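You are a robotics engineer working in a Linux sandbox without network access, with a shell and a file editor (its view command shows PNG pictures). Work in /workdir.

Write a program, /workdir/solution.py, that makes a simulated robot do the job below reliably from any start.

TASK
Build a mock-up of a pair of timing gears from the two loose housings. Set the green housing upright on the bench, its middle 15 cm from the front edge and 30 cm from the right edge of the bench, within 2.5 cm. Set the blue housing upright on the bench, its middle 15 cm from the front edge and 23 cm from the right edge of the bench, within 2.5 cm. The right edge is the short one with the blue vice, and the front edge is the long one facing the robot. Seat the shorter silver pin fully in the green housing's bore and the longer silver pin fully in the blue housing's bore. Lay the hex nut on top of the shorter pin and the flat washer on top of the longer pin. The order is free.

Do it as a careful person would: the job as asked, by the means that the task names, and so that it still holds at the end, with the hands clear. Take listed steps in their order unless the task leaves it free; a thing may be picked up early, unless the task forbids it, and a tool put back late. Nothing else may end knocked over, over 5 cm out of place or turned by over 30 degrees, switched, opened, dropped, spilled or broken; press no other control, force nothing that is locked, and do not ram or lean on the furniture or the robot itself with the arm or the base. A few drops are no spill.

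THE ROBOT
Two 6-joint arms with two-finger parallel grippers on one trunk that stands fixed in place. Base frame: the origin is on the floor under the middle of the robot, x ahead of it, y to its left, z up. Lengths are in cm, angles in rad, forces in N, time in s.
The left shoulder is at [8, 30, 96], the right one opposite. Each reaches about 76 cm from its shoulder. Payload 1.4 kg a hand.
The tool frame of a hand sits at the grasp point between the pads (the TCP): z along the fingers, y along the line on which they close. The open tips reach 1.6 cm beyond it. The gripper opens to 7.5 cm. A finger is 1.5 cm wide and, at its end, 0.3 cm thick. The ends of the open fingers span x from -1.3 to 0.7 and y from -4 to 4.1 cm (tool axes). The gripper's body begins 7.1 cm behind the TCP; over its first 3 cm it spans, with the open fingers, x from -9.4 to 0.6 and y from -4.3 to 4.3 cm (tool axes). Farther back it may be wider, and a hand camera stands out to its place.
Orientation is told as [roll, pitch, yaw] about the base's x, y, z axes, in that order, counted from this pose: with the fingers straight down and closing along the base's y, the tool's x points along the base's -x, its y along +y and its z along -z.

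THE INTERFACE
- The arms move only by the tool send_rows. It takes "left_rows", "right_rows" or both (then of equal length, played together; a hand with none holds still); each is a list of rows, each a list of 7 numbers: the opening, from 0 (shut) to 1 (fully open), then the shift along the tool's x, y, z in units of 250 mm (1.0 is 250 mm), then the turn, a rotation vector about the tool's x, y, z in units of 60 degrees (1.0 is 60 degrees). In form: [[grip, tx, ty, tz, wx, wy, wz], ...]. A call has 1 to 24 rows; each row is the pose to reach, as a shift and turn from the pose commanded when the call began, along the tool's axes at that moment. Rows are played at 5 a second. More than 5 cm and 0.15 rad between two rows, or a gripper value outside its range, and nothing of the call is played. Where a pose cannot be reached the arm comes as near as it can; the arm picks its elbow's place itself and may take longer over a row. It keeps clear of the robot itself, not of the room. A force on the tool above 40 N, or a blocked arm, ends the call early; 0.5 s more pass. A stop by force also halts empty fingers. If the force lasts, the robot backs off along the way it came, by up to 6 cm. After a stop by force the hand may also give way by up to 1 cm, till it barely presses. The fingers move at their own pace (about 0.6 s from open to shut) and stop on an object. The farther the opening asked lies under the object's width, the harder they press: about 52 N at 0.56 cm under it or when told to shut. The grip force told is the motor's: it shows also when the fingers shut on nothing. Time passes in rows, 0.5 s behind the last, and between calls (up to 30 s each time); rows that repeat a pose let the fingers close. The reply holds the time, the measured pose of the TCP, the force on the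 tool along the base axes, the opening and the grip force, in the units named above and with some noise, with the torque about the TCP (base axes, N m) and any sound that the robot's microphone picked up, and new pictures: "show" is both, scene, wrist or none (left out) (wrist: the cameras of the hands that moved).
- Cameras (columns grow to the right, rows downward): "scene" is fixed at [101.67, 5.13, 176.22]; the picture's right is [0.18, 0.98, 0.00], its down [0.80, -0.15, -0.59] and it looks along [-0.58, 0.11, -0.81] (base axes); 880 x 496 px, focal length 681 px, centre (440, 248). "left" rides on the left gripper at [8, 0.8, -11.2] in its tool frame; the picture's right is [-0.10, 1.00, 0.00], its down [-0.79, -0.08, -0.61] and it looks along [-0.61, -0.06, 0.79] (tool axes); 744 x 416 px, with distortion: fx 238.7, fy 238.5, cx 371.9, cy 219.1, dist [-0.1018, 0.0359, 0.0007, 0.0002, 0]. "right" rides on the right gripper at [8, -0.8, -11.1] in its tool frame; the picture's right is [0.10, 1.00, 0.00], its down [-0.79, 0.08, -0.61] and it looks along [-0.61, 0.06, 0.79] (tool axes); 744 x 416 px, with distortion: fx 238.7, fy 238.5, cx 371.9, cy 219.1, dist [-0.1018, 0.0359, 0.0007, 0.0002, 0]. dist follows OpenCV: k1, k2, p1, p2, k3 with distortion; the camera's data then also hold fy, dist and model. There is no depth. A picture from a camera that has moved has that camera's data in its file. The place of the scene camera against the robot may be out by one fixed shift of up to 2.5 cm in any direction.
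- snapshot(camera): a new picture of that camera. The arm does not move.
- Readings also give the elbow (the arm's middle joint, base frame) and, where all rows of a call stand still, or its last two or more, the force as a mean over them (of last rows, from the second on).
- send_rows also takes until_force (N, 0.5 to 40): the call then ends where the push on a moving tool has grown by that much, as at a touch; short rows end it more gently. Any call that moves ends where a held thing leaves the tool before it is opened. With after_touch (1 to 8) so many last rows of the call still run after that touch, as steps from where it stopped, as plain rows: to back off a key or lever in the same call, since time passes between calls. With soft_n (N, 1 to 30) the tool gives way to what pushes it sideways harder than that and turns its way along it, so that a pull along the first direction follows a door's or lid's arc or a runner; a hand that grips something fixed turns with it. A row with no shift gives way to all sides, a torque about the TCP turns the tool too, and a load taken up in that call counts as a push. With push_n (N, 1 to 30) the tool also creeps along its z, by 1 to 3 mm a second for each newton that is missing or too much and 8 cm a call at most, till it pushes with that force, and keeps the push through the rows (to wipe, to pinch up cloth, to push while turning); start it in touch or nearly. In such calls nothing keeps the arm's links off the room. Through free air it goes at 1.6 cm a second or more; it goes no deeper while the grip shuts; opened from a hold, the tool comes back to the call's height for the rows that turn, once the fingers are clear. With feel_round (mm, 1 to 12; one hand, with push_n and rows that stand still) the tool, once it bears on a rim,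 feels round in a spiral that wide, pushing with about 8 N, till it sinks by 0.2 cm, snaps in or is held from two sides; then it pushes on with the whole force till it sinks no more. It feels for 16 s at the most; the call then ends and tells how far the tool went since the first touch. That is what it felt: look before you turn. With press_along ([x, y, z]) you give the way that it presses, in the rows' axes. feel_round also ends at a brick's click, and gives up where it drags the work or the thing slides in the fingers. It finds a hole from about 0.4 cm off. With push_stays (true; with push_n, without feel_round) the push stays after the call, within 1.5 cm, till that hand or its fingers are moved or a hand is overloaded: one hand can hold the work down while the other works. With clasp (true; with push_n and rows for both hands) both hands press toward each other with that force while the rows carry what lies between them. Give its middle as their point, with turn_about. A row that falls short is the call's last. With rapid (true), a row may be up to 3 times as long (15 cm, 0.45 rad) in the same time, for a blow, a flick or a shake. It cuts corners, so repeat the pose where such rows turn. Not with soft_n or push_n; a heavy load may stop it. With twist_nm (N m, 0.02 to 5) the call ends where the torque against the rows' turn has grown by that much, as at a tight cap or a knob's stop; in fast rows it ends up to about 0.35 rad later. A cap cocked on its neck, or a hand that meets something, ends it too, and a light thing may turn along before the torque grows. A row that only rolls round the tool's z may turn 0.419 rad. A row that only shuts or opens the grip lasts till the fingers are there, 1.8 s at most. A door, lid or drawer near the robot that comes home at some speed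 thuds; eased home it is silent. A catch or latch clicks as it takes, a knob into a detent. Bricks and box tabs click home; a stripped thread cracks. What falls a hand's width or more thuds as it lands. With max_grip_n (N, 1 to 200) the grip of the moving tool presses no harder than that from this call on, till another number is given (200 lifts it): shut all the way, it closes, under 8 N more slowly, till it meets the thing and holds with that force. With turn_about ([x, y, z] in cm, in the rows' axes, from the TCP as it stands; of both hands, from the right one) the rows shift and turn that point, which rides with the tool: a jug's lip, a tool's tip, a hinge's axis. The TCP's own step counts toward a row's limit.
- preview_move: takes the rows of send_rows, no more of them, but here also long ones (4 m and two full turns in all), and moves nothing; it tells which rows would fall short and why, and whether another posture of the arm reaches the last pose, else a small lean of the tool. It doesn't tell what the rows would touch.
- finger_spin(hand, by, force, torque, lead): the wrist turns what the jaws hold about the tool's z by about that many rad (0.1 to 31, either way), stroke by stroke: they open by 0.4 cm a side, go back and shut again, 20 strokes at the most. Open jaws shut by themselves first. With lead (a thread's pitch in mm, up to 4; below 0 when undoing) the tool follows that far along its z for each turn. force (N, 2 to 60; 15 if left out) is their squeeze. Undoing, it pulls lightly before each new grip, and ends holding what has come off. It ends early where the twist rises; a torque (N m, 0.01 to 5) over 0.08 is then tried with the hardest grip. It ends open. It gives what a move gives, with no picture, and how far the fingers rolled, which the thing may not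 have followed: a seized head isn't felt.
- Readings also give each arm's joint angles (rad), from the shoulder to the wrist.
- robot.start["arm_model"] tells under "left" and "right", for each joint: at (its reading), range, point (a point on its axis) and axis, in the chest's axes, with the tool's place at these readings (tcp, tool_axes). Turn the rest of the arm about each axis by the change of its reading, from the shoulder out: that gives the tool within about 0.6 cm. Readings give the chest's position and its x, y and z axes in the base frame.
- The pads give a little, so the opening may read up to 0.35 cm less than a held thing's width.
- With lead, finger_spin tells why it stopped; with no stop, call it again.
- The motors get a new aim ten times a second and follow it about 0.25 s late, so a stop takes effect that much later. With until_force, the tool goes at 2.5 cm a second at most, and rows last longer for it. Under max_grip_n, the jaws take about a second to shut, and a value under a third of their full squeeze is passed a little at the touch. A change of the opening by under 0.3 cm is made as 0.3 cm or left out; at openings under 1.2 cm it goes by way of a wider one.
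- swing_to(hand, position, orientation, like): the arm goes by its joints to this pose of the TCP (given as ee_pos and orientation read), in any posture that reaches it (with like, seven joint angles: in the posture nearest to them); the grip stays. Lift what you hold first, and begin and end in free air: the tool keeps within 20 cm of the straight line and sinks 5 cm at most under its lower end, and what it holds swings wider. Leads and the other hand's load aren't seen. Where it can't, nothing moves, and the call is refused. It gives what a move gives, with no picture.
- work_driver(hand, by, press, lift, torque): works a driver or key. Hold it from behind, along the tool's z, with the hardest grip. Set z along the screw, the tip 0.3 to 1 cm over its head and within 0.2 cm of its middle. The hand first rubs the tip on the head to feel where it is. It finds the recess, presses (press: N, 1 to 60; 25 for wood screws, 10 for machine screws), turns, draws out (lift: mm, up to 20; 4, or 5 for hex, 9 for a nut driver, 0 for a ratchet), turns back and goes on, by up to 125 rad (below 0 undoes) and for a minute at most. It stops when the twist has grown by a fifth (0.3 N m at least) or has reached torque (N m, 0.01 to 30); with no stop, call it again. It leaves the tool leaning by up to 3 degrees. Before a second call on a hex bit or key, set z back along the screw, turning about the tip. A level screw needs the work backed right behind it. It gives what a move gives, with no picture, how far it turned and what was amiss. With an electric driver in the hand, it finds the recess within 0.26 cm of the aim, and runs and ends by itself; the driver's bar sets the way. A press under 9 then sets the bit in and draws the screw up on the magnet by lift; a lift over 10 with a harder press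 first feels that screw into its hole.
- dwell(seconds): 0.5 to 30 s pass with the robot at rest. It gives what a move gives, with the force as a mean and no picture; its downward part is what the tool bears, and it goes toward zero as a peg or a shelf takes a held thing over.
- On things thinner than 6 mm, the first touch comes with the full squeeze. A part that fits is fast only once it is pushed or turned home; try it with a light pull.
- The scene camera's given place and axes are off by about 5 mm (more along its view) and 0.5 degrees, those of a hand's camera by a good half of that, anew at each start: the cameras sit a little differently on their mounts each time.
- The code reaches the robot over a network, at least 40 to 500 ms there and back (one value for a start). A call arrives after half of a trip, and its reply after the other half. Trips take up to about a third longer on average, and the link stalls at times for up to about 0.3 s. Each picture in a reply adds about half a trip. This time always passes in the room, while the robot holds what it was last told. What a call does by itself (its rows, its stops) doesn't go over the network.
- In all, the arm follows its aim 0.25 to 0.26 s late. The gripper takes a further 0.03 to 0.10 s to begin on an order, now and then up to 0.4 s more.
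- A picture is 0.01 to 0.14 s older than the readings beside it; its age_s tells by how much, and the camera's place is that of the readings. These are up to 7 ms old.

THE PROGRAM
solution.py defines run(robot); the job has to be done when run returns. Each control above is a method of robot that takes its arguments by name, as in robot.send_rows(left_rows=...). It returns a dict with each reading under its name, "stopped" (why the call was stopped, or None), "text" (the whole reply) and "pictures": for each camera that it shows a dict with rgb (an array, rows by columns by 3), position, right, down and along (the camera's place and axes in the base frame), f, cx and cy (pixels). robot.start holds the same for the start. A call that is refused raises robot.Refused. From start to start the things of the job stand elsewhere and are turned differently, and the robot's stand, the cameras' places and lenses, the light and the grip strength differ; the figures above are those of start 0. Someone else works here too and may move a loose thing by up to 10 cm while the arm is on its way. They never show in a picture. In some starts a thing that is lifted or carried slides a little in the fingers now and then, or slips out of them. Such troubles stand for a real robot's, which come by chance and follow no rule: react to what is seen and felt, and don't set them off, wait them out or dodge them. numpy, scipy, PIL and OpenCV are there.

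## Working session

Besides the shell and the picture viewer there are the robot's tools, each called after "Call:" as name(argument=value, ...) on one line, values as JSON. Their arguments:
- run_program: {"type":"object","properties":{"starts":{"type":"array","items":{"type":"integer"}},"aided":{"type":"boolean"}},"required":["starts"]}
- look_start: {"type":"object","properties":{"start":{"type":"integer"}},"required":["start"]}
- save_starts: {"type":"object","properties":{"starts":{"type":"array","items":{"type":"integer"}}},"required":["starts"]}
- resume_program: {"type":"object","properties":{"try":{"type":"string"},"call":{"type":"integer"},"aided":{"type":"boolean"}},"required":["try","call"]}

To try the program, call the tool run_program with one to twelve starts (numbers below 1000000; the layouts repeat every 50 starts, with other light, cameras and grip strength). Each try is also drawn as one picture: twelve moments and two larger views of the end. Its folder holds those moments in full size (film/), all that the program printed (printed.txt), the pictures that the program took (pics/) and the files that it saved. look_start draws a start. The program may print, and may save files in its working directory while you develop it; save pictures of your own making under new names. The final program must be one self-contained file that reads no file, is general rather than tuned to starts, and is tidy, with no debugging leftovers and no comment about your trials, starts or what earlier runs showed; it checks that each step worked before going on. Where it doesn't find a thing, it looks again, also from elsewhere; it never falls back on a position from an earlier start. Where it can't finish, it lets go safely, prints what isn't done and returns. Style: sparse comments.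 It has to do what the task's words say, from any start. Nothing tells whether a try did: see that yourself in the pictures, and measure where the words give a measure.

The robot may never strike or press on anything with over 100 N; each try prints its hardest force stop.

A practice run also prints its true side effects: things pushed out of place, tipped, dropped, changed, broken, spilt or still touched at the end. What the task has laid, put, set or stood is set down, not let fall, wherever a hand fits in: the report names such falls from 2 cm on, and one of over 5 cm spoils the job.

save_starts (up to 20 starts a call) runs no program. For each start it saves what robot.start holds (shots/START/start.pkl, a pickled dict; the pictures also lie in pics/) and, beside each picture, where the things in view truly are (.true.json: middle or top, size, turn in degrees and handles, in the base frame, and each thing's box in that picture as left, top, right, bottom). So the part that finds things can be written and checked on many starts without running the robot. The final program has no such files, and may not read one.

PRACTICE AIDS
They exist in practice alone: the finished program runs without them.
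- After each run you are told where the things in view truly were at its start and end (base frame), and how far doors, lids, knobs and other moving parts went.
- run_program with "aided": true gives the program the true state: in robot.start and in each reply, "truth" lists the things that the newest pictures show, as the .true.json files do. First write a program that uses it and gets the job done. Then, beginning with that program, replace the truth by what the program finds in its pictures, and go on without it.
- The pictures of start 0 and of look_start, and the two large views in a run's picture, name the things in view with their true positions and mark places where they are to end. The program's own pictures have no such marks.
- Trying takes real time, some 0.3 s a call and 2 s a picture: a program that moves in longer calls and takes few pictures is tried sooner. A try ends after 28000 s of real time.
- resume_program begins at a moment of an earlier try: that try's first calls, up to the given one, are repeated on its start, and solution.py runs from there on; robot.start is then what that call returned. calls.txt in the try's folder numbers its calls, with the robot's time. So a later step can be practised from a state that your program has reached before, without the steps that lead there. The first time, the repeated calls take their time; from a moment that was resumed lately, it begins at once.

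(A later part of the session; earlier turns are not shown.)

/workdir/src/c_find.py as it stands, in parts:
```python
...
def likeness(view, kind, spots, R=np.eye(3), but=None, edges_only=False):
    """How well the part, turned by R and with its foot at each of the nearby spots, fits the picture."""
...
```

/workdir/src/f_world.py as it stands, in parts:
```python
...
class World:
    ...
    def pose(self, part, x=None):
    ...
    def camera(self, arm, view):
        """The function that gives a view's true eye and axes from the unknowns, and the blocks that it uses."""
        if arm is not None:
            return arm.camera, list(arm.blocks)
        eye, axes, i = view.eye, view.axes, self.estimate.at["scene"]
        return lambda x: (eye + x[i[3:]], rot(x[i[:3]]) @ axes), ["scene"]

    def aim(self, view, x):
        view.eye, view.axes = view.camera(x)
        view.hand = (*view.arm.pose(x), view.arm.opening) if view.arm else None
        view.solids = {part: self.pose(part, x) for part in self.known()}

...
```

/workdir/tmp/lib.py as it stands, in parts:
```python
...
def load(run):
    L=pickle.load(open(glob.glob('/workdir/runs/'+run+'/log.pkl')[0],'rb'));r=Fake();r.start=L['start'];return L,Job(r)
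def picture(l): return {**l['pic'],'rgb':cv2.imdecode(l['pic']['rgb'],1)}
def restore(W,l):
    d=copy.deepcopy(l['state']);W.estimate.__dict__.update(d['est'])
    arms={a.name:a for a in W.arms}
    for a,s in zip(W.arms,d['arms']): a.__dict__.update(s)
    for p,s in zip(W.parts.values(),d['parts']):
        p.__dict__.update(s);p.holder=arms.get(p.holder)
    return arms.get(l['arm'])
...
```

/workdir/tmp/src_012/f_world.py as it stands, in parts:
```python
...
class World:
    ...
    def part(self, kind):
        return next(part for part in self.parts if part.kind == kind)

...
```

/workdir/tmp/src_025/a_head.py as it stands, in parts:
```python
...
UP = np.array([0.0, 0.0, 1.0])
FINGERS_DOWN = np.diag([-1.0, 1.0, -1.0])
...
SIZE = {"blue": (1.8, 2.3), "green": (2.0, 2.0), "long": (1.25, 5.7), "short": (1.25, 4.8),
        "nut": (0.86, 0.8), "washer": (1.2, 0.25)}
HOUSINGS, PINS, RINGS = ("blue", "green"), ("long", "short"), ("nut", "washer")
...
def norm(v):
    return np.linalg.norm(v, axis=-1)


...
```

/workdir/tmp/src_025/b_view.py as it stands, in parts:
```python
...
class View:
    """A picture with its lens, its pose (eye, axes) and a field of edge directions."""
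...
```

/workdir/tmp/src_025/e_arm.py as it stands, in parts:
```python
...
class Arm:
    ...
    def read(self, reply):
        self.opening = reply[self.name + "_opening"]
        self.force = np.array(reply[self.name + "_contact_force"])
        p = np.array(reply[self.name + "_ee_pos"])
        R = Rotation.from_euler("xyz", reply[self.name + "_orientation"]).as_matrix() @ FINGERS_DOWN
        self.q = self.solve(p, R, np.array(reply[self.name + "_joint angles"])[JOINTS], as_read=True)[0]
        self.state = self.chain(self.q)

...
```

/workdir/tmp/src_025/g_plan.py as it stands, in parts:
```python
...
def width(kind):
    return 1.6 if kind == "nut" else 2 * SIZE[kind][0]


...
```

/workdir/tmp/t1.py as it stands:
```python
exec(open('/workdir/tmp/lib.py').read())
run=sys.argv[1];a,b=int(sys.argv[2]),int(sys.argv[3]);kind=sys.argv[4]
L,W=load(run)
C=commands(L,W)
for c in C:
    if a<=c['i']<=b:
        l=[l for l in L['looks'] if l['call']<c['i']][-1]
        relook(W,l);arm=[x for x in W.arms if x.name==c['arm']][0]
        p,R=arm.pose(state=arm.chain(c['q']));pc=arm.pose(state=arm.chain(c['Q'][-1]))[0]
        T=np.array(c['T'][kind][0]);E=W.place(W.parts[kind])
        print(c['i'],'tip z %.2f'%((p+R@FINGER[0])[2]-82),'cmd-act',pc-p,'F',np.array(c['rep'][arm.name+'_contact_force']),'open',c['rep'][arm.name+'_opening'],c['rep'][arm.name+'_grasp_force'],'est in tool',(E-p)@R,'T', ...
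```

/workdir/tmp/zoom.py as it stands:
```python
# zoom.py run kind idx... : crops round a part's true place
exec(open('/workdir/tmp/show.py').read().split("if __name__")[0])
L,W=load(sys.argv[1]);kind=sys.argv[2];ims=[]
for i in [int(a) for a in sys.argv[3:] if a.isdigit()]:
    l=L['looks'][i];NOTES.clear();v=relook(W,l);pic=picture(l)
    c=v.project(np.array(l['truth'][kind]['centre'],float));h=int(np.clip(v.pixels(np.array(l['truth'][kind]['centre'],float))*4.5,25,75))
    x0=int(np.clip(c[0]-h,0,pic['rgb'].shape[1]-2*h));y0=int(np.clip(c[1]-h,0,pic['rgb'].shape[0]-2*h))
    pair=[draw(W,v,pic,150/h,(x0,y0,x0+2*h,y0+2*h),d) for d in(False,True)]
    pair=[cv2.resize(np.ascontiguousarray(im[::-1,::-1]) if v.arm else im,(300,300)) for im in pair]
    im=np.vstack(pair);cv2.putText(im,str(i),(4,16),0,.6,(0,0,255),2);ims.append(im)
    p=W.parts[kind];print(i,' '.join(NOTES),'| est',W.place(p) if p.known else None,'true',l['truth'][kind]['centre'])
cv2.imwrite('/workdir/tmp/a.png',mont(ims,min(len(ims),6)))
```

```bash
cd /workdir && python3 tmp/t1.py 026_start119 80 88 long 2>&1 | cut -c1-230; python3 tmp/t1.py 026_start119 181 200 long 2>&1 | cut -c1-230; python3 tmp/zoom.py 026_start119 long 28 29 30 52 53 55 | cut -c1-200
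```

```text
80 tip z 3.08 cmd-act [-0.21  0.01 -0.61] F [-1.6  0.3  1.5] open 4.09 0.0 est in tool [0.47 0.02 4.75] T [ 49.6 -23.9  84.8] E [ 49.74 -23.95  82.  ] (0, 74.0)
81 tip z 3.07 cmd-act [-0.21 -0.04 -0.6 ] F [-0.5 -0.2  1.2] open 2.39 52.8 est in tool [ 0.47 -0.04  4.74] T [ 49.6 -23.7  84.9] E [ 49.74 -23.95  82.  ] (1, 73.0)
82 tip z 4.30 cmd-act [0.32 0.01 1.06] F [ 0.1  0.  -2.9] open 2.39 52.9 est in tool [ 0.44 -0.08  5.98] T [ 49.4 -23.7  86. ] E [ 49.74 -23.95  82.  ] (1, 73.0)
83 tip z 4.66 cmd-act [0.24 0.   1.08] F [-0.4  0.6 -1.8] open 2.39 53.1 est in tool [ 0.57 -0.08  6.32] T [ 49.4 -23.7  86.4] E [ 49.74 -23.95  82.  ] (1, 73.0)
84 tip z 4.75 cmd-act [ 0.07  0.23 -0.23] F [-5.6 -2.9 -1.7] open 2.39 52.7 est in tool [ 2.74 -9.89  6.03] T [ 48.  -14.2  84.9] E [ 49.74 -23.95  82.  ] (3, 84.0)
85 tip z 6.50 cmd-act [0.17 0.11 1.11] F [-0.9 -0.1 -2.1] open 2.39 52.6 est in tool [ 3.03 -9.94  7.81] T [ 47.9 -14.1  86.6] E [ 49.74 -23.95  82.  ] (3, 84.0)
86 tip z 6.67 cmd-act [0.21 0.11 1.25] F [ 0.8 -0.2 -2.8] open 2.39 52.9 est in tool [ 3.01 -9.96  7.98] T [ 47.8 -14.1  86.7] E [ 49.74 -23.95  82.  ] (3, 84.0)
87 tip z 6.77 cmd-act [ 0.01  0.27 -0.08] F [-6.  -4.4 -2.3] open 2.39 52.7 est in tool [  6.2  -14.83   7.54] T [47.2 -8.6 86.9] E [ 49.74 -23.95  82.  ] (3, 91.0)
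181 tip z 3.09 cmd-act [-0.18 -0.08 -0.39] F [0.7 1.1 0.9] open 4.09 0.1 est in tool [0.49 0.08 4.75] T [ 50.2 -17.2  84.8] E [ 50.23 -17.24  82.  ] (0, 79.0)
182 tip z 3.08 cmd-act [-0.17 -0.1  -0.38] F [-1.1 -0.1  0.9] open 2.39 53.5 est in tool [0.49 0.05 4.75] T [ 50.2 -17.   84.9] E [ 50.23 -17.24  82.  ] (0, 79.0)
183 tip z 4.50 cmd-act [ 0.13 -0.02  0.73] F [-1.9  0.  -3.3] open 2.39 53.3 est in tool [0.59 0.02 6.16] T [ 50.1 -17.1  86.2] E [ 50.23 -17.24  82.  ] (1, 79.0)
184 tip z 4.34 cmd-act [ 0.02  0.11 -0.02] F [-9.2 -3.8 -2.3] open 2.39 52.5 est in tool [ 0.68 -4.05  5.99] T [ 48.8 -13.4  84.9] E [ 50.23 -17.24  82.  ] (1, 84.0)
185 tip z 6.66 cmd-act [0.06 0.11 0.87] F [-1.6 -0.6 -3.3] open 2.39 52.9 est in tool [ 1.02 -4.04  8.29] T [ 48.7 -13.4  87.2] E [ 50.23 -17.24  82.  ] (1, 84.0)
186 tip z 6.75 cmd-act [-0.06  0.11 -0.15] F [-1.8 -0.9 -0.8] open 2.39 52.7 est in tool [ 2.54 -9.09  8.14] T [47.3 -8.5 87.3] E [ 50.23 -17.24  82.  ] (1, 90.0)
188 tip z 6.57 cmd-act [0.06 0.2  0.75] F [ 4.9  2.6 -1.3] open 2.39 52.4 est in tool [ 0.62 -0.05  4.88] T [46.8 -8.7 87.3] E [47.1  -8.52 85.52] (13, 91.0)
190 tip z 6.26 cmd-act [-0.02  0.07 -0.24] F [ 2.5 -0.3  3. ] open 2.39 53.1 est in tool [ 0.87 -0.08  4.49] T [47.1 -8.5 87.1] E [47.   -8.52 85.49] (14, 91.0)
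192 tip z 6.23 cmd-act [-0.28 -0.04 -0.71] F [3.1 0.8 3. ] open 2.39 52.8 est in tool [0.63 0.   4.83] T [47.1 -8.5 87.1] E [47.3  -8.33 85.24] (14, 91.0)
193 tip z 6.21 cmd-act [-0.35 -0.06 -1.03] F [2.3 0.7 4.2] open 2.39 53.0 est in tool [ 0.62 -0.    4.81] T [47.1 -8.5 87.1] E [47.3  -8.33 85.24] (14, 91.0)
194 tip z 6.18 cmd-act [-0.4  -0.07 -1.31] F [-2.3 -0.7  3.3] open 2.39 53.4 est in tool [0.59 0.01 4.79] T [47.1 -8.5 87.1] E [47.3  -8.33 85.24] (14, 91.0)
195 tip z 6.16 cmd-act [-0.44 -0.1  -1.59] F [-3.3 -2.2  4.1] open 2.39 53.0 est in tool [ 0.58 -0.01  4.77] T [47.1 -8.5 87.1] E [47.3  -8.33 85.24] (14, 91.0)
196 tip z 6.15 cmd-act [-0.45 -0.23 -1.86] F [-3.5 -2.3  4.5] open 2.39 52.6 est in tool [0.59 0.06 4.76] T [47.1 -8.5 87.1] E [47.3  -8.33 85.24] (14, 91.0)
197 tip z 6.07 cmd-act [-0.74 -0.21 -2.55] F [ 0.5 -1.1 10. ] open 2.39 53.0 est in tool [ 0.97 -0.02  4.53] T [47.4 -8.3 87.1] E [47.3  -8.33 85.24] (15, 91.0)
198 tip z 6.05 cmd-act [-1.01 -0.59 -3.23] F [ 0.5 -0.2 12.2] open 2.39 52.8 est in tool [0.94 0.1  4.53] T [47.5 -8.3 87.1] E [47.3  -8.33 85.24] (15, 91.0)
199 tip z 6.01 cmd-act [-1.6  -0.69 -3.81] F [-0.8 -2.3 13.2] open 2.39 52.8 est in tool [ 0.93 -0.01  4.49] T [47.5 -8.3 87.1] E [47.3  -8.33 85.24] (15, 91.0)
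200 tip z 5.98 cmd-act [-2.02 -1.12 -3.79] F [ 0.4  1.4 12.1] open 2.39 52.5 est in tool [0.91 0.12 4.49] T [47.5 -8.3 87.1] E [47.3  -8.33 85.24] (17, 91.0)
28 bl 0.91/0.4 gr 0.88/1.6 lo 0.85/0.3 sh 0.83/1.4 wa 0.79/0.1 | est [ 49.74 -23.95  82.  ] true [49.6, -23.9, 84.8]
29 bl 0.25/2.3 gr 0.80/5.0 lo 0.40/1.8 sh 0.80/0.4 nu 0.73/0.4 wa 0.94/0.4 | est [47.46 -8.4  85.65] true [47.2, -8.6, 86.9]
30 bl 0.85/2.1 gr 0.89/3.0 lo 0.65/4.5 sh 0.69/2.0 wa 0.89/2.0 | est [ 50.   -16.61  85.83] true [50.3, -16.5, 88.4]
52 bl 0.89/0.1 gr 0.86/0.0 lo 0.73/0.4 sh 0.60/1.0 wa 0.88/0.1 | est [ 50.23 -17.24  82.  ] true [50.2, -17.2, 84.8]
53 bl 0.73/0.7 gr 0.79/0.1 lo 0.57/3.3 sh 0.70/0.7 nu 0.72/0.4 wa 0.93/0.1 | est [47.1  -8.52 85.52] true [47.3, -8.5, 87.3]
55 bl 0.78/1.3 gr 0.83/0.9 lo 0.61/2.7 sh 0.81/0.1 wa 0.83/0.1 | est [47.3  -8.33 85.24] true [47.1, -8.5, 87.1]
```

View /workdir/tmp/a.png

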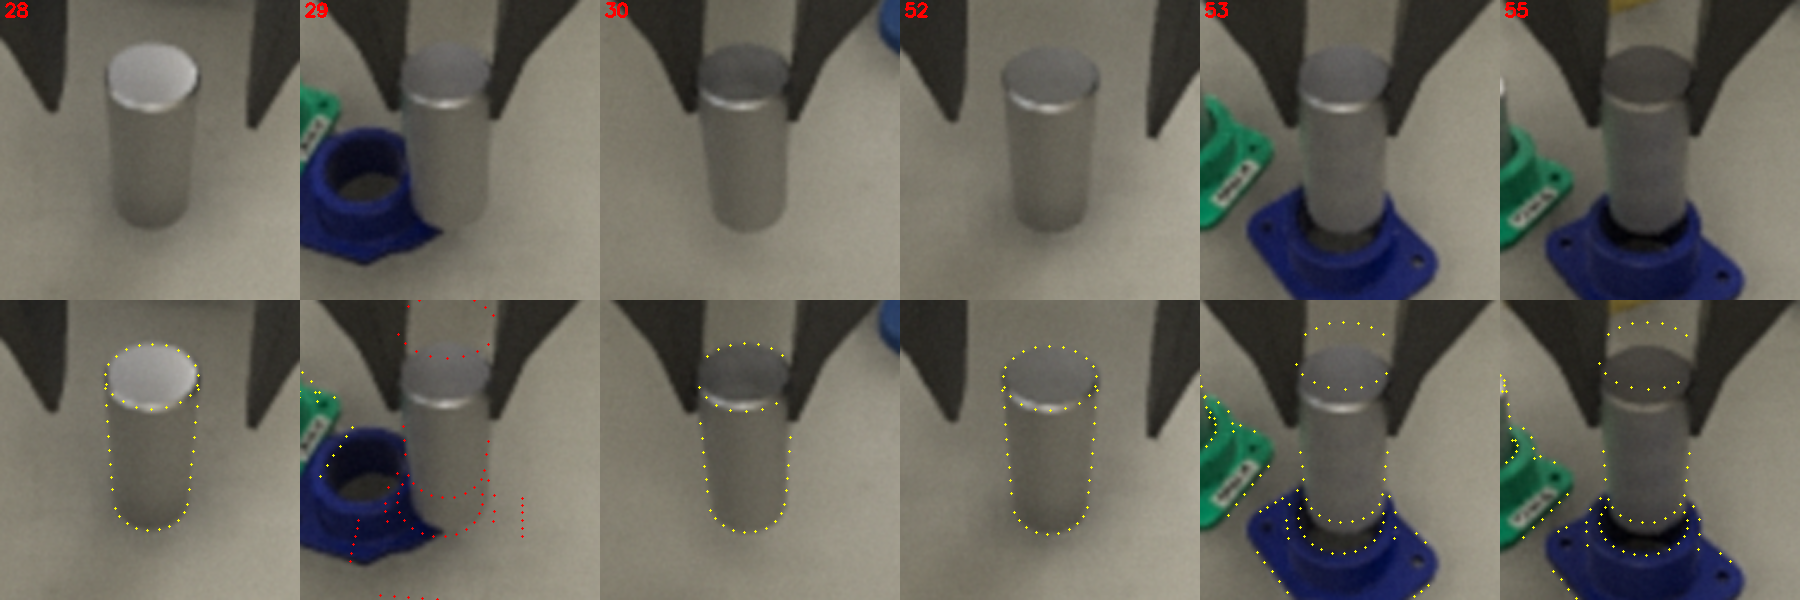

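```bash
cd /workdir && grep -n -B12 -A3 "TROUBLE" runs/026_start150/out.txt | cut -c1-170; echo; grep -n -B10 -A14 "TROUBLE" runs/026_start151/out.txt | cut -c1-170; echo;  grep -n -B12 -A8 "TROUBLE" runs/026_start155/out.txt | cut -c1-170; cat tmp/slides.py
```

```text
77-     L40 r bl 0.65/0.7 gr 0.93/0.2 lo 0.53/0.7 sh 0.82/1.1 nu 0.77/0.6 wa 0.61/0.7 jump [-0.03  0.02  0.03]
78-     L41 r bl 0.74/1.3 gr 0.94/0.6 lo 0.57/1.3 sh 0.75/1.2 nu 0.80/0.3 wa 0.72/0.9 jump [-0.02  0.04 -0.02]
79-116 hover [ 0.58 -0.13  0.47] | T [0.3 0.2] z2.35 tilt 15
80-119 dip [0.6  0.05 0.43] | T [0.4 0.2] z2.35 tilt 15
81-122 swept [ 0.64 -0.07  0.22] | T [0.4 0.2] z2.35 tilt 18
82-     L42 r bl 0.57/0.4 gr 0.92/0.1 lo 0.52/0.8 nu 0.79/1.0 wa 0.43/1.6 jump [ 0.03 -0.07 -0.07]
83-     L43 r bl 0.73/1.4 gr 0.92/0.6 lo 0.57/0.2 sh 0.84/1.2 nu 0.77/0.6 wa 0.60/0.6 jump [-0.14  0.19 -0.05]
84-     L44 r bl 0.71/1.4 gr 0.92/0.7 lo 0.58/0.5 sh 0.88/1.6 nu 0.77/0.0 wa 0.66/0.6 jump [-0.02  0.07 -0.04]
85-130 hover [0.61 0.06 0.42] | T [0.3 0.1] z2.35 tilt 13
86-133 dip [ 0.75 -0.08  0.33] | T [0.3 0.1] z2.35 tilt 13
87-136 swept [0.75 0.09 0.19] | T [0.2 0.1] z2.25 tilt 15
88-     L45 r bl 0.51/0.6 gr 0.93/0.7 lo 0.55/0.5 nu 0.80/0.4 wa 0.43/2.0 jump [-0.07  0.08 -0.13]
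89:139 TROUBLE long the blue housing has moved | T [0.4 0.4] z3.15 tilt 1
90-139 leg 10 1.40 | T [0.4 0.4] z3.15 tilt 1
91-     L46 r bl 0.76/1.0 gr 0.93/0.4 lo 0.64/0.2 sh 0.81/0.6 nu 0.80/0.7 wa 0.65/0.5 jump [-0.09 -0.01  0.05]
92-     L47 r bl 0.79/0.1 gr 0.94/0.1 lo 0.59/1.9 sh 0.74/0.3 nu 0.79/0.5 wa 0.79/0.6 jump [ 0.02 -0.07 -0.01]

126-     L54 s bl 0.66/0.4 gr 0.83/0.1 sh 0.48/0.8 nu 0.65/0.3 edges [0.02 0.  ] [11  4] jump 
127-     L55 s bl 0.67/0.4 gr 0.83/0.1 sh 0.46/0.8 nu 0.64/0.5 edges [0.04 0.  ] [11  4] jump 
128-209 find blue
129-     L56 r bl 0.78/0.6 gr 0.86/0.4 nu 0.63/4.5 wa 0.53/1.1 edges [-0.2   0.05] [3 2] jump [-0.12 -0.16 -0.  ]
130-211 plan nut None right [45.   35.18 33.45  0.  ] cost 1.33
131-211 plan nut None right [45.   35.18 33.45  0.  ] cost 1.33
132-     L57 r bl 0.64/1.4 gr 0.90/0.6 nu 0.65/4.9 wa 0.69/0.5 jump [ 0.11 -0.03  0.1 ]
133-     L58 r bl 0.64/1.1 gr 0.89/0.8 sh 0.41/2.5 nu 0.68/1.0 wa 0.65/1.0 jump [-0.02 -0.01 -0.06]
134-218 at [ 0.08 -0.13  0.05] | T [0.2 0. ] z4.80 tilt 0
135-219 grip 2.39 | T [0.2 0. ] z4.80 tilt 0
136:221 TROUBLE nut the grip missed it | T [0.2 0. ] z4.80 tilt 0
137-     L59 s bl 0.66/0.4 gr 0.84/0.1 sh 0.46/0.8 nu 0.62/0.4 edges [ 0.01 -0.05] [11  4] jump 
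138-223 find nut
139-     L60 l bl 0.68/1.0 gr 0.87/0.4 sh 0.66/0.4 nu 0.68/0.4 wa 0.67/0.7 jump [0.13 0.03 0.08]
140-     L61 s bl 0.67/0.4 gr 0.83/0.1 sh 0.46/0.8 nu 0.63/0.4 edges [ 0.   -0.05] [11  4] jump 
141-227 find blue
142-     L62 r bl 0.78/0.4 gr 0.80/0.3 nu 0.55/5.1 wa 0.38/1.3 edges [-0.2  0.1] [3 2] jump [-0.09 -0.12  0.01]
143-229 plan nut None left [ 35.   319.94 -25.84   0.  ] cost 1.86
144-229 plan nut None left [ 35.   319.94 -25.84   0.  ] cost 1.86
145-     L63 l bl 0.60/0.1 gr 0.88/0.4 sh 0.56/2.0 nu 0.23/9.0 wa 0.51/1.6 jump [0.14 0.08 0.09]
146-232 find nut
147-     L64 l bl 0.66/0.0 gr 0.84/1.2 sh 0.63/1.5 nu 0.08/2.2 wa 0.53/0.4 jump [ 0.08 -0.08  0.07]
148-     L65 l bl 0.66/1.4 gr 0.90/0.3 sh 0.61/0.5 nu 0.69/0.6 wa 0.79/0.5 jump [ 0.01 -0.07 -0.03]
149-236 plan nut None left [ 35.   331.37 -25.79   0.  ] cost 1.18
150-     L66 l bl 0.60/1.2 gr 0.89/2.1 sh 0.66/1.1 nu 0.75/0.7 wa 0.58/0.1 jump [-0.02 -0.2   0.09]

109-164 plan washer None right [10.   24.44 20.27  5.  ] cost 0.47
110-164 plan washer None right [10.   24.44 20.27  5.  ] cost 0.47
111-     L47 r bl 0.71/0.3 gr 0.82/0.4 lo 0.41/1.0 wa 0.45/1.1 jump [-0.12 -0.01  0.13]
112-     L48 r wa 0.67/1.2 jump [-0.08  0.1  -0.07]
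113-173 touch [0.17] [-0.02  0.24  0.22] | T [-7.9  0.1] z-0.03 tilt 0
114-     L49 r wa 0.67/0.5 jump [ 0.02 -0.06 -0.03]
115-175 at [-0.    0.18  0.11] | T [-7.9  0.1] z-0.03 tilt 0
116-176 grip 2.29 | T [-7.8  0.3] z-0.03 tilt 0
117-177 grip 2.26 | T [-7.8  0.3] z-0.03 tilt 0
118-177 leg 2 1.40 | T [-7.8  0.3] z-0.03 tilt 0
119-   !! stopped call 179: stopped in row 5 (right hand): the held thing left the tool; the commanded pose is now the measured one
120-179 slipped 0.00 [ 43.89 -13.03  83.45] | T [-7.4  0.1] z-0.03 tilt 0
121:179 TROUBLE washer it slipped out | T [-7.4  0.1] z-0.03 tilt 0
122-     L50 s bl 0.80/0.4 gr 0.71/0.0 lo 0.66/0.6 sh 0.39/0.9 nu 0.61/0.3 edges [-0.04 -0.  ] [11  4] jump 
123-182 find washer
124-     L51 r bl 0.75/0.8 gr 0.81/0.2 lo 0.40/0.5 wa 0.39/0.1 edges [-0.1  0.1] [6 3] jump [-0.04 -0.04  0.01]
125-184 plan washer None right [10.   14.1  20.31  5.  ] cost 0.49
126-184 plan washer None right [10.   14.1  20.31  5.  ] cost 0.49
127-     L52 r bl 0.62/1.1 gr 0.77/0.6 lo 0.60/1.3 sh 0.42/0.5 wa 0.62/1.4 jump [-0.05  0.2   0.02]
128-     L53 r wa 0.73/0.2 jump [-0.02 -0.03 -0.03]
129-195 touch [0.13] [-0.01 -0.04  0.19] | T [-7.4  0.1] z-0.03 tilt 0
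# slides.py runs : change of a held part's place in the fingers, as seen
exec(open('/workdir/tmp/lib.py').read())
import os
for run in sys.argv[1:]:
    L=pickle.load(open('/workdir/runs/'+run+'/log.pkl','rb'));out=[]
    ls=L['looks']
    for i,(a,b) in enumerate(zip(ls,ls[1:])):
        for pa,pb in zip(a['state']['parts'],b['state']['parts']):
            if pa['holder'] and pb['holder']:
                ix=a['state']['est']['at'][pa['kind']];d=b['state']['est']['x'][ix]-a['state']['est']['x'][ix]
                if norm(d[:3])>.2 or norm(d[3:])>.08: out.append('L%d %s %s %s'%(i,pa['kind'],d[:3],np.degrees(d[3:]).round()))
    tilts={}
    for n,kw,rep,T in L['calls']:
        for k,t in T.items(): tilts[k]=max(tilts.get(k,0),t[1] or 0)
    print(run,out,{k:v for k,v in tilts.items() if v>(18 if k in PINS+('washer',) else 6)})
```

```bash
cd /workdir && sed -n 96,128p runs/026_start151/out.txt | cut -c1-170; sed -n 150,175p runs/026_start151/out.txt | cut -c1-170; python3 tmp/zoom.py 026_start151 nut 55 56 57 58 60 62 | cut -c1-200
```

```text
149 plan nut None left [ 35.   305.14 -25.88   0.  ] cost 0.69
149 plan nut None left [ 35.   305.14 -25.88   0.  ] cost 0.69
     L42 l bl 0.76/0.8 gr 0.81/0.8 sh 0.83/1.3 nu 0.76/0.9 jump [ 0.    0.15 -0.11]
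     L43 l bl 0.72/0.7 gr 0.78/0.8 sh 0.63/1.0 nu 0.70/0.4 wa 0.78/0.5 jump [-0.07  0.14 -0.04]
158 at [-0.05 -0.16  0.1 ] | T [-7.9 -6.4] z0.00 tilt 0
159 grip 1.55 | T [-7.9 -6.4] z0.00 tilt 0
159 leg 6 1.60 | T [-7.9 -6.4] z0.00 tilt 0
161 leg 5 4.36 | T [-4.  -3.6] z1.80 tilt 1
     L44 l bl 0.60/1.8 gr 0.90/0.5 lo 0.52/0.6 sh 0.54/0.7 nu 0.64/0.9 jump [-0.02 -0.26  0.11]
     L45 l bl 0.65/0.0 gr 0.87/0.9 lo 0.66/1.3 sh 0.67/1.7 nu 0.64/0.1 jump [-0.09 -0.05 -0.07]
171 down [-0.08 -0.05  0.05] | T [0.2 0. ] z4.80 tilt 2
     L46 l bl 0.65/0.1 gr 0.88/0.3 lo 0.56/0.8 sh 0.62/1.2 nu 0.68/1.3 jump [ 0.05 -0.06  0.01]
174 left [ 0.34 -0.05  0.  ] True | T [0.2 0. ] z4.80 tilt 0
     L47 s bl 0.67/0.4 gr 0.84/0.1 lo 0.78/0.7 sh 0.49/1.4 nu 0.64/0.5 wa 0.80/0.5 edges [0.03 0.  ] [11  4] jump 
176 plan washer None right [20.   40.43 27.66 15.  ] cost 2.33
176 plan washer None right [20.   40.43 27.66 15.  ] cost 2.33
     L48 r bl 0.65/1.0 lo 0.66/0.5 wa 0.38/1.6 jump [ 0.05  0.13 -0.07]
     L49 r bl 0.69/0.7 wa 0.90/1.7 jump [-0.18  0.11 -0.06]
185 touch [0.23] [0.03 0.02 0.28] | T [-13.2   5.7] z-0.03 tilt 0
     L50 r bl 0.68/0.6 wa 0.92/1.2 jump [-0.12  0.15 -0.05]
187 at [0.   0.21 0.14] | T [-13.2   5.7] z-0.03 tilt 0
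188 grip 2.28 | T [-13.2   5.9] z-0.03 tilt 0
189 grip 2.25 | T [-13.2   5.9] z-0.03 tilt 0
189 leg 10 1.53 | T [-13.2   5.9] z-0.03 tilt 0
191 leg 5 5.65 | T [-4.8  2.2] z1.67 tilt 10
     L51 r bl 0.80/0.3 gr 0.73/2.0 lo 0.61/0.3 sh 0.49/1.3 nu 0.66/1.2 wa 0.48/0.8 jump [-0.22  0.05  0.01]
     L52 r bl 0.80/0.5 gr 0.79/0.4 lo 0.61/1.0 sh 0.53/0.4 nu 0.56/0.9 wa 0.61/0.5 jump [-0.01  0.06  0.01]
203 down [-0.09  0.03  0.28] | T [-0.1 -0.2] z5.97 tilt 16
     L53 r bl 0.82/1.0 gr 0.82/0.4 sh 0.55/1.3 nu 0.62/0.9 wa 0.44/1.0 jump [-0.02 -0.14  0.04]
206 left [ 0.01 -0.23  0.  ] True | T [-0.1 -0.2] z5.67 tilt 0
     L54 s bl 0.66/0.4 gr 0.83/0.1 sh 0.48/0.8 nu 0.65/0.3 edges [0.02 0.  ] [11  4] jump 
     L55 s bl 0.67/0.4 gr 0.83/0.1 sh 0.46/0.8 nu 0.64/0.5 edges [0.04 0.  ] [11  4] jump 
209 find blue
     L66 l bl 0.60/1.2 gr 0.89/2.1 sh 0.66/1.1 nu 0.75/0.7 wa 0.58/0.1 jump [-0.02 -0.2   0.09]
     L67 l bl 0.65/2.0 gr 0.87/1.0 sh 0.71/0.8 nu 0.74/0.8 wa 0.59/0.9 jump [-0.06 -0.05 -0.05]
247 at [ 0.06 -0.11  0.05] | T [0.2 0. ] z4.80 tilt 0
248 grip 1.55 | T [0.4 0.1] z4.90 tilt 1
248 leg 3 1.40 | T [0.4 0.1] z4.90 tilt 1
     L68 l bl 0.68/1.0 gr 0.90/0.1 sh 0.50/0.1 nu 0.63/0.6 wa 0.65/0.9 jump [ 0.04  0.15 -0.02]
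     L69 l bl 0.68/0.7 gr 0.90/0.3 sh 0.70/0.9 nu 0.62/0.4 jump [0.02 0.03 0.04]
258 down [0.02 0.08 0.08] | T [-0.2 -0.1] z4.90 tilt 0
     L70 l bl 0.60/0.9 gr 0.85/0.8 sh 0.72/1.3 nu 0.68/0.8 wa 0.58/0.9 jump [-0.09 -0.2   0.04]
261 left [ 0.05 -0.2   0.  ] True | T [-0.2 -0.1] z4.80 tilt 0
     L71 s bl 0.68/0.4 gr 0.85/0.1 sh 0.47/0.8 nu 0.66/0.9 edges [0.03 0.  ] [11  4] jump 
     L72 s bl 0.66/0.4 gr 0.85/0.1 sh 0.45/0.8 nu 0.64/0.3 edges [0.04 0.  ] [11  4] jump 
264 find blue
     L73 r bl 0.77/0.1 gr 0.78/0.4 nu 0.55/0.4 wa 0.43/1.1 edges [-0.23  0.05] [3 2] jump [-0.13 -0.09  0.06]
55 bl 0.67/0.4 gr 0.83/0.1 sh 0.46/0.8 nu 0.64/0.5 edges [0.04 0.  ] [11  4] | est [58.66  4.61 86.8 ] true [57.6, 3.9, 87.2]
56 bl 0.78/0.6 gr 0.86/0.4 nu 0.63/4.5 wa 0.53/1.1 edges [-0.2   0.05] [3 2] | est [57.75  3.67 86.8 ] true [57.6, 3.9, 87.2]
57 bl 0.64/1.4 gr 0.90/0.6 nu 0.65/4.9 wa 0.69/0.5 | est [58.69  4.68 86.8 ] true [57.6, 3.9, 87.2]
58 bl 0.64/1.1 gr 0.89/0.8 sh 0.41/2.5 nu 0.68/1.0 wa 0.65/1.0 | est [58.7   4.67 86.8 ] true [57.6, 3.9, 87.2]
60 bl 0.68/1.0 gr 0.87/0.4 sh 0.66/0.4 nu 0.68/0.4 wa 0.67/0.7 | est [58.65  4.63 86.8 ] true [57.6, 3.9, 87.2]
62 bl 0.78/0.4 gr 0.80/0.3 nu 0.55/5.1 wa 0.38/1.3 edges [-0.2  0.1] [3 2] | est [57.72  3.4  86.8 ] true [57.6, 3.9, 87.2]
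```

View /workdir/tmp/a.png

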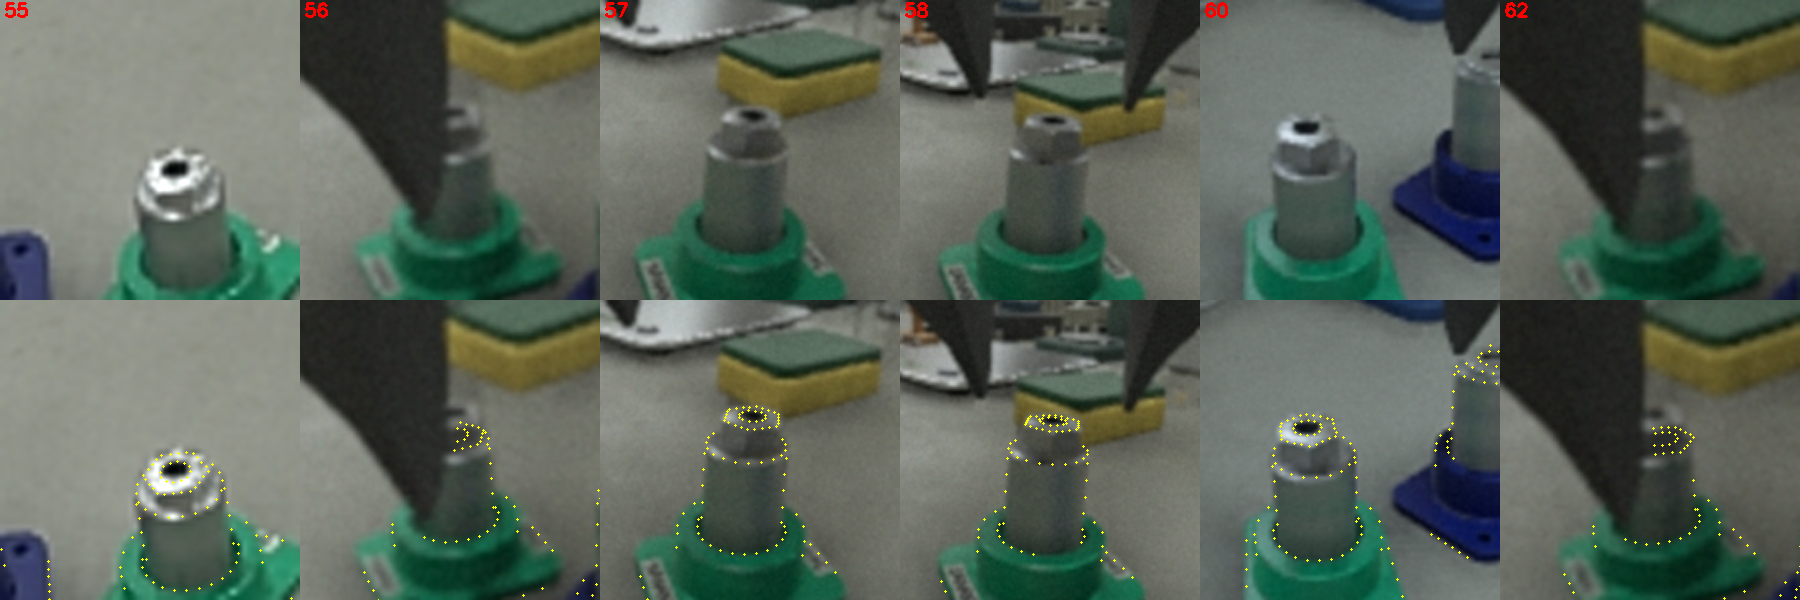

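```bash
cd /workdir && cat > tmp/trueslides.py <<'E'
# true slides of held parts between calls
exec(open('/workdir/tmp/lib.py').read())
import os
runs=sys.argv[1:] or [r for r in sorted(os.listdir('/workdir/runs')) if r[:3] in('015','016','017','019','024','025','026')]
n=0
for run in runs:
    if not os.path.exists('/workdir/runs/'+run+'/log.pkl'): continue
    L=pickle.load(open('/workdir/runs/'+run+'/log.pkl','rb'));n+=1
    for a in('left','right'):
        held=None
        for i,(name,kw,rep,T) in enumerate(L['calls']):
            if a+'_rows' not in kw: continue
            p=np.array(rep[a+'_ee_pos']);R=Rotation.from_euler('xyz',rep[a+'_orientation']).as_matrix()@FINGERS_DOWN
            rel={k:(np.array(t[0])-p)@R for k,t in T.items()}
            shut=kw[a+'_rows'][-1][0]==0
            if not shut: held=None;continue
            if held is None:
                k=min([k for k in rel if abs(width(k)-.1-rep[a+'_opening'])<.3] or rel,key=lambda k:norm(rel[k]));held=k,rel[k],rep['time'],T[k][0];last=rel[k];lastz=T[k][0][2];lastt=rep['time'];continue
            k=held[0];d=rel[k]-last
            if abs(d[2])>.55 or norm(d)>1.0: print(run,i+1,k,'d',d,'z %.1f -> %.1f'%(lastz-82-SIZE[k][1]/2,T[k][0][2]-82-SIZE[k][1]/2),'since grip %.1f..%.1f'%(lastt-held[2],rep['time']-held[2]),'moved %.1f'%norm(np.array(T[k][0])-held[3]),'open',rep[a+'_opening'],rep[a+'_grasp_force'],'tilt',T[k][1],'rows',len(kw[a+'_rows']))
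            last=rel[k];lastz=T[k][0][2];lastt=rep['time']
print(n)
E
python3 tmp/trueslides.py 2>&1 | cut -c1-200 | tail -50
```

```text
015_start7 88 long d [0.81 0.02 0.98] z 0.1 -> 0.1 since grip 0.0..1.5 moved 0.4 open 2.38 54.2 tilt 0 rows 3
016_start10 103 long d [-1.55 -0.1  -0.42] z 0.1 -> 0.1 since grip 1.9..3.0 moved 0.7 open 2.39 58.8 tilt 1 rows 7
016_start10 104 long d [1.25 0.23 0.28] z 0.1 -> 0.1 since grip 3.0..4.8 moved 1.0 open 2.39 58.9 tilt 1 rows 6
016_start10 123 short d [ 0.3   1.15 -0.11] z 1.1 -> 1.3 since grip 3.0..7.6 moved 17.2 open 2.38 59.1 tilt 0 rows 20
016_start4 43 blue d [ 0.19 -0.31  0.6 ] z 1.3 -> 0.6 since grip 3.1..6.8 moved 11.5 open 3.52 35.4 tilt 1 rows 15
017_start10 125 short d [ 0.33  1.19 -0.17] z 1.2 -> 1.3 since grip 3.0..7.6 moved 16.9 open 2.38 58.8 tilt 1 rows 20
024_start60 211 washer d [16.2   2.87  1.02] z 7.2 -> -0.0 since grip 10.1..13.7 moved 9.2 open 0.0 14.9 tilt 180 rows 12
025_start110 71 green d [ 0.5   1.02 -0.15] z 1.2 -> 1.4 since grip 2.0..7.4 moved 21.5 open 3.97 34.7 tilt 1 rows 24
025_start110 125 short d [ 0.25  1.03 -0.17] z 1.2 -> 1.3 since grip 3.1..7.7 moved 17.2 open 2.37 59.5 tilt 0 rows 20
026_start119 84 long d [ 0.43 -0.39  1.57] z 1.6 -> 0.1 since grip 3.6..7.3 moved 9.6 open 2.39 52.7 tilt 3 rows 14
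026_start119 184 long d [ 0.21 -0.16  1.13] z 1.4 -> 0.1 since grip 2.3..5.0 moved 3.9 open 2.39 52.5 tilt 1 rows 9
026_start150 102 long d [0.24 0.11 1.23] z 0.1 -> 0.1 since grip 0.0..2.1 moved 0.2 open 2.38 52.4 tilt 0 rows 7
026_start151 70 green d [0.38 0.09 0.6 ] z 5.6 -> 5.1 since grip 8.5..12.5 moved 20.1 open 3.9 34.1 tilt 0 rows 17
026_start155 179 washer d [ 0.81 -0.01  1.32] z 1.3 -> -0.0 since grip 3.7..6.0 moved 0.4 open 0.0 10.0 tilt 0 rows 6
026_start155 180 washer d [1.46 0.09 6.54] z -0.0 -> -0.0 since grip 6.0..8.6 moved 0.4 open 0.0 10.5 tilt 0 rows 9
68
```

```bash
cd /workdir && python3 tmp/t1.py 026_start150 99 108 long 2>&1 | cut -c1-230; python3 - <<'E'
exec(open('/workdir/tmp/lib.py').read())
for run,ii in(('026_start150',(101,102,103)),('026_start119',(84,)),('015_start7',(87,88,89))):
    L=pickle.load(open('/workdir/runs/'+run+'/log.pkl','rb'))
    for i in ii:
        n,kw,rep,T=L['calls'][i-1]
        print(run,i,T['long'],[l for l in rep['text'].split('\n') if not l.startswith(('left_','chest','right_joint','right_elbow'))], np.array(kw['right_rows'])[:,1:4].round(3).tolist()[-1] if 'right_rows' in kw else 'left')
E
```

```text
99 tip z 3.31 cmd-act [-0.18  0.02 -0.49] F [-0.3 -0.3  1.1] open 4.1 0.1 est in tool [ 0.56 -0.03  4.97] T [ 44.2 -27.   84.8] E [ 43.8  -26.56  82.  ] (0, 174.0)
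100 tip z 3.16 cmd-act [-0.14 -0.12 -0.53] F [ 2.1 -0.1  2.3] open 4.1 0.2 est in tool [0.5  0.14 4.83] T [ 44.2 -27.   84.8] E [ 43.8  -26.56  82.  ] (0, 174.0)
101 tip z 3.13 cmd-act [-0.15 -0.13 -0.5 ] F [-1.1  0.   1.6] open 2.39 51.8 est in tool [0.5  0.14 4.8 ] T [ 44.2 -27.   84.9] E [ 43.8  -26.56  82.  ] (0, 174.0)
102 tip z 4.39 cmd-act [ 0.33 -0.05  0.88] F [ 0.3  0.2 -2.7] open 2.38 52.4 est in tool [0.52 0.33 6.06] T [ 44.  -27.1  84.9] E [ 43.8  -26.56  82.  ] (0, 175.0)
103 tip z 4.74 cmd-act [ 0.39 -0.05  0.88] F [ 0.6 -0.7 -4.1] open 2.38 52.1 est in tool [0.51 0.33 6.41] T [ 44.  -27.2  85.2] E [ 43.8  -26.56  82.  ] (0, 175.0)
104 tip z 4.68 cmd-act [ 0.14  0.12 -0.1 ] F [-3.3 -1.2 -1.6] open 2.38 51.7 est in tool [  7.47 -11.68   5.16] T [ 46.3 -13.6  85.1] E [ 43.8  -26.56  82.  ] (0, -168.0)
105 tip z 6.60 cmd-act [0.13 0.14 1.03] F [ 0.  -0.6 -2.9] open 2.38 52.1 est in tool [  7.81 -11.78   7.03] T [ 46.2 -13.4  87. ] E [ 43.8  -26.56  82.  ] (0, -168.0)
106 tip z 6.81 cmd-act [-0.02  0.19 -0.09] F [-5.8 -3.5 -2.8] open 2.38 52.5 est in tool [ 12.69 -14.96   6.4 ] T [47.4 -8.2 87.2] E [ 43.8  -26.56  82.  ] (1, -161.0)
108 tip z 7.01 cmd-act [0.18 0.24 0.72] F [ 3.9  1.7 -0.5] open 2.38 51.8 est in tool [ 1.23 -0.01  5.46] T [47.1 -8.3 87.8] E [46.64 -7.84 85.22] (13, -161.0)
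026_start150 101 ([44.2, -27.0, 84.9], 0, 174.0) ['time: 179.7', 'right_ee_pos: [43.97, -27.16, 86.67]', 'right_orientation: [-0.014, -0.166, 0.153]', 'right_contact_force: [-1.1, 0.0, 1.6]', 'right_mean force: [-0.91, 0.15, 1.75]', 'right_torque: [-0.01, 0.04, 0.04]', 'right_opening: 2.39', 'right_grasp_force: 51.8', "right joints allow a turn about the tool's z of: [2.094, -2.094]"] [0.0, 0.0, 0.0]
026_start150 102 ([44.0, -27.1, 84.9], 0, 175.0) ['time: 181.8', 'right_ee_pos: [43.84, -27.33, 87.93]', 'right_orientation: [-0.017, -0.156, 0.15]', 'right_contact_force: [0.3, 0.2, -2.7]', 'right_torque: [0.02, -0.03, 0.03]', 'right_opening: 2.38', 'right_grasp_force: 52.4', "right joints allow a turn about the tool's z of: [2.094, -2.094]"] [-0.03, -0.008, -0.103]
026_start150 103 ([44.0, -27.2, 85.2], 0, 175.0) ['time: 182.9', 'right_ee_pos: [43.77, -27.33, 88.28]', 'right_orientation: [-0.017, -0.156, 0.15]', 'right_contact_force: [0.6, -0.7, -4.1]', 'right_torque: [0.01, 0.0, 0.06]', 'right_opening: 2.38', 'right_grasp_force: 52.1', "right joints allow a turn about the tool's z of: [2.094, -2.094]"] [-0.002, -0.0, -0.014]
026_start119 84 ([48.0, -14.2, 84.9], 3, 84.0) ['time: 168.7', 'right_ee_pos: [47.88, -13.82, 88.32]', 'right_orientation: [-0.021, -0.187, 0.415]', 'right_contact_force: [-5.6, -2.9, -1.7]', 'right_torque: [-0.01, 0.02, 0.03]', 'right_opening: 2.39', 'right_grasp_force: 52.7', "right joints allow a turn about the tool's z of: [2.094, -2.094]"] [0.001, 0.412, 0.045]
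015_start7 87 ([59.3, -2.9, 84.9], 0, 120.0) ['time: 164.8', 'right_ee_pos: [58.78, -2.31, 87.44]', 'right_orientation: [0.038, -0.658, 0.441]', 'right_contact_force: [4.2, 2.4, 0.6]', 'right_mean force: [3.52, 1.49, -0.59]', 'right_torque: [0.03, -0.08, -0.02]', 'right_opening: 2.4', 'right_grasp_force: 54.1', "right joints allow a turn about the tool's z of: [2.094, -2.094]"] [0.0, 0.0, 0.0]
015_start7 88 ([58.9, -3.1, 84.9], 0, 126.0) ['time: 166.3', 'right_ee_pos: [58.49, -2.52, 88.71]', 'right_orientation: [0.038, -0.644, 0.441]', 'right_contact_force: [-0.5, -0.6, -2.9]', 'right_torque: [0.03, -0.01, 0.05]', 'right_opening: 2.38', 'right_grasp_force: 54.2', "right joints allow a turn about the tool's z of: [2.094, -2.094]"] [-0.042, 0.002, -0.056]
015_start7 89 ([58.9, -3.0, 85.5], 0, 126.0) ['time: 167.3', 'right_ee_pos: [58.52, -2.49, 89.29]', 'right_orientation: [0.038, -0.646, 0.442]', 'right_contact_force: [-2.1, -1.2, -2.3]', 'right_torque: [0.03, -0.05, -0.02]', 'right_opening: 2.38', 'right_grasp_force: 54.1', "right joints allow a turn about the tool's z of: [2.094, -2.094]"] [-0.011, 0.001, -0.015]
```

```bash
cd /workdir && cat > tmp/s1.py <<'E'
exec(open('/workdir/tmp/lib.py').read())
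import os
R_=[]
for run in sorted(os.listdir('/workdir/runs')):
    if run[:3] not in('016','017','019','024','025','026') or not os.path.exists('/workdir/runs/'+run+'/log.pkl') or run=='025_start109': continue
    L,W=load(run)
    for i,l in enumerate(L['looks']):
        held=[p['kind'] for p in l['state']['parts'] if p['holder'] and p['holder']==l['arm']]
        if not held or held[0] in RINGS: continue
        arm=restore(W,l);part=W.parts[held[0]]
        v=View(picture(l));v.arm=arm;v.camera,v.blocks=W.camera(arm,v);W.aim(v,W.estimate.x)
        (p,R),drops=W.pose(part),np.arange(0,2.2,.05)
        s=likeness(v,part.kind,p-np.outer(drops,UP),R,part,edges_only=True)
        T=l['truth'][part.kind];tz=T['centre'][2]-(p+R[:,2]*SIZE[part.kind][1]/2)[2]
        R_.append((run,i,part.kind,s[drops<.25].max(),s[drops>=.25].max(),drops[drops>=.25][np.argmax(s[drops>=.25])],tz))
pickle.dump(R_,open('/workdir/tmp/s1.pkl','wb'))
print(len(R_))
for r in R_:
    if r[4]>r[3]-.01 or r[6]<-.75: print(r[:3],np.array(r[3:]))
E
time python3 tmp/s1.py | tail -70
```

```text
517
('016_start11', 29, 'blue') [0.74 0.73 0.25 0.04]
('016_start4', 19, 'blue') [ 0.55  0.84  0.7  -0.69]
('017_start14', 36, 'short') [ 0.69  0.69  0.25 -0.24]
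('019_start54', 32, 'long') [ 0.24  0.24  0.5  -0.1 ]
('024_start69', 19, 'blue') [ 0.79  0.79  0.25 -0.07]
('026_start116', 24, 'green') [ 0.82  0.94  0.3  -0.51]
('026_start119', 29, 'long') [ 0.27  0.5   1.75 -1.6 ]
('026_start119', 30, 'long') [ 0.41  0.61  0.6  -1.11]
('026_start119', 53, 'long') [ 0.22  0.58  1.2  -1.17]
('026_start119', 54, 'long') [ 0.5   0.62  0.65 -1.02]
('026_start119', 55, 'long') [ 0.56  0.62  0.6  -0.93]
('026_start119', 56, 'long') [ 0.46  0.58  0.4  -0.99]
('026_start119', 57, 'long') [ 0.55  0.58  0.3  -0.72]
('026_start119', 58, 'long') [ 0.58  0.6   0.25 -0.74]
('026_start119', 59, 'long') [ 0.51  0.51  0.3  -0.8 ]
('026_start119', 60, 'long') [ 0.55  0.56  0.25 -0.73]
('026_start119', 61, 'long') [ 0.6   0.61  0.25 -0.6 ]
('026_start119', 62, 'long') [ 0.65  0.68  0.3  -0.96]
('026_start119', 63, 'long') [ 0.62  0.64  0.3  -0.73]
('026_start150', 39, 'long') [ 0.24  0.68  1.25 -1.32]
('026_start150', 40, 'long') [ 0.57  0.61  0.35 -0.72]
('026_start150', 41, 'long') [ 0.59  0.6   0.3  -0.76]
('026_start150', 42, 'long') [ 0.55  0.56  0.4  -0.97]
('026_start150', 43, 'long') [ 0.63  0.61  0.25 -0.85]
('026_start150', 45, 'long') [ 0.56  0.59  0.25 -1.02]
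('026_start150', 46, 'long') [ 0.68  0.71  0.25 -0.86]
('026_start150', 47, 'long') [ 0.59  0.65  0.3  -0.86]
('026_start151', 24, 'green') [ 0.36  0.75  0.6  -0.8 ]
('026_start151', 25, 'green') [ 0.74  0.79  0.25 -0.33]
real	0m20.761s
user	0m19.797s
sys	0m1.010s
```

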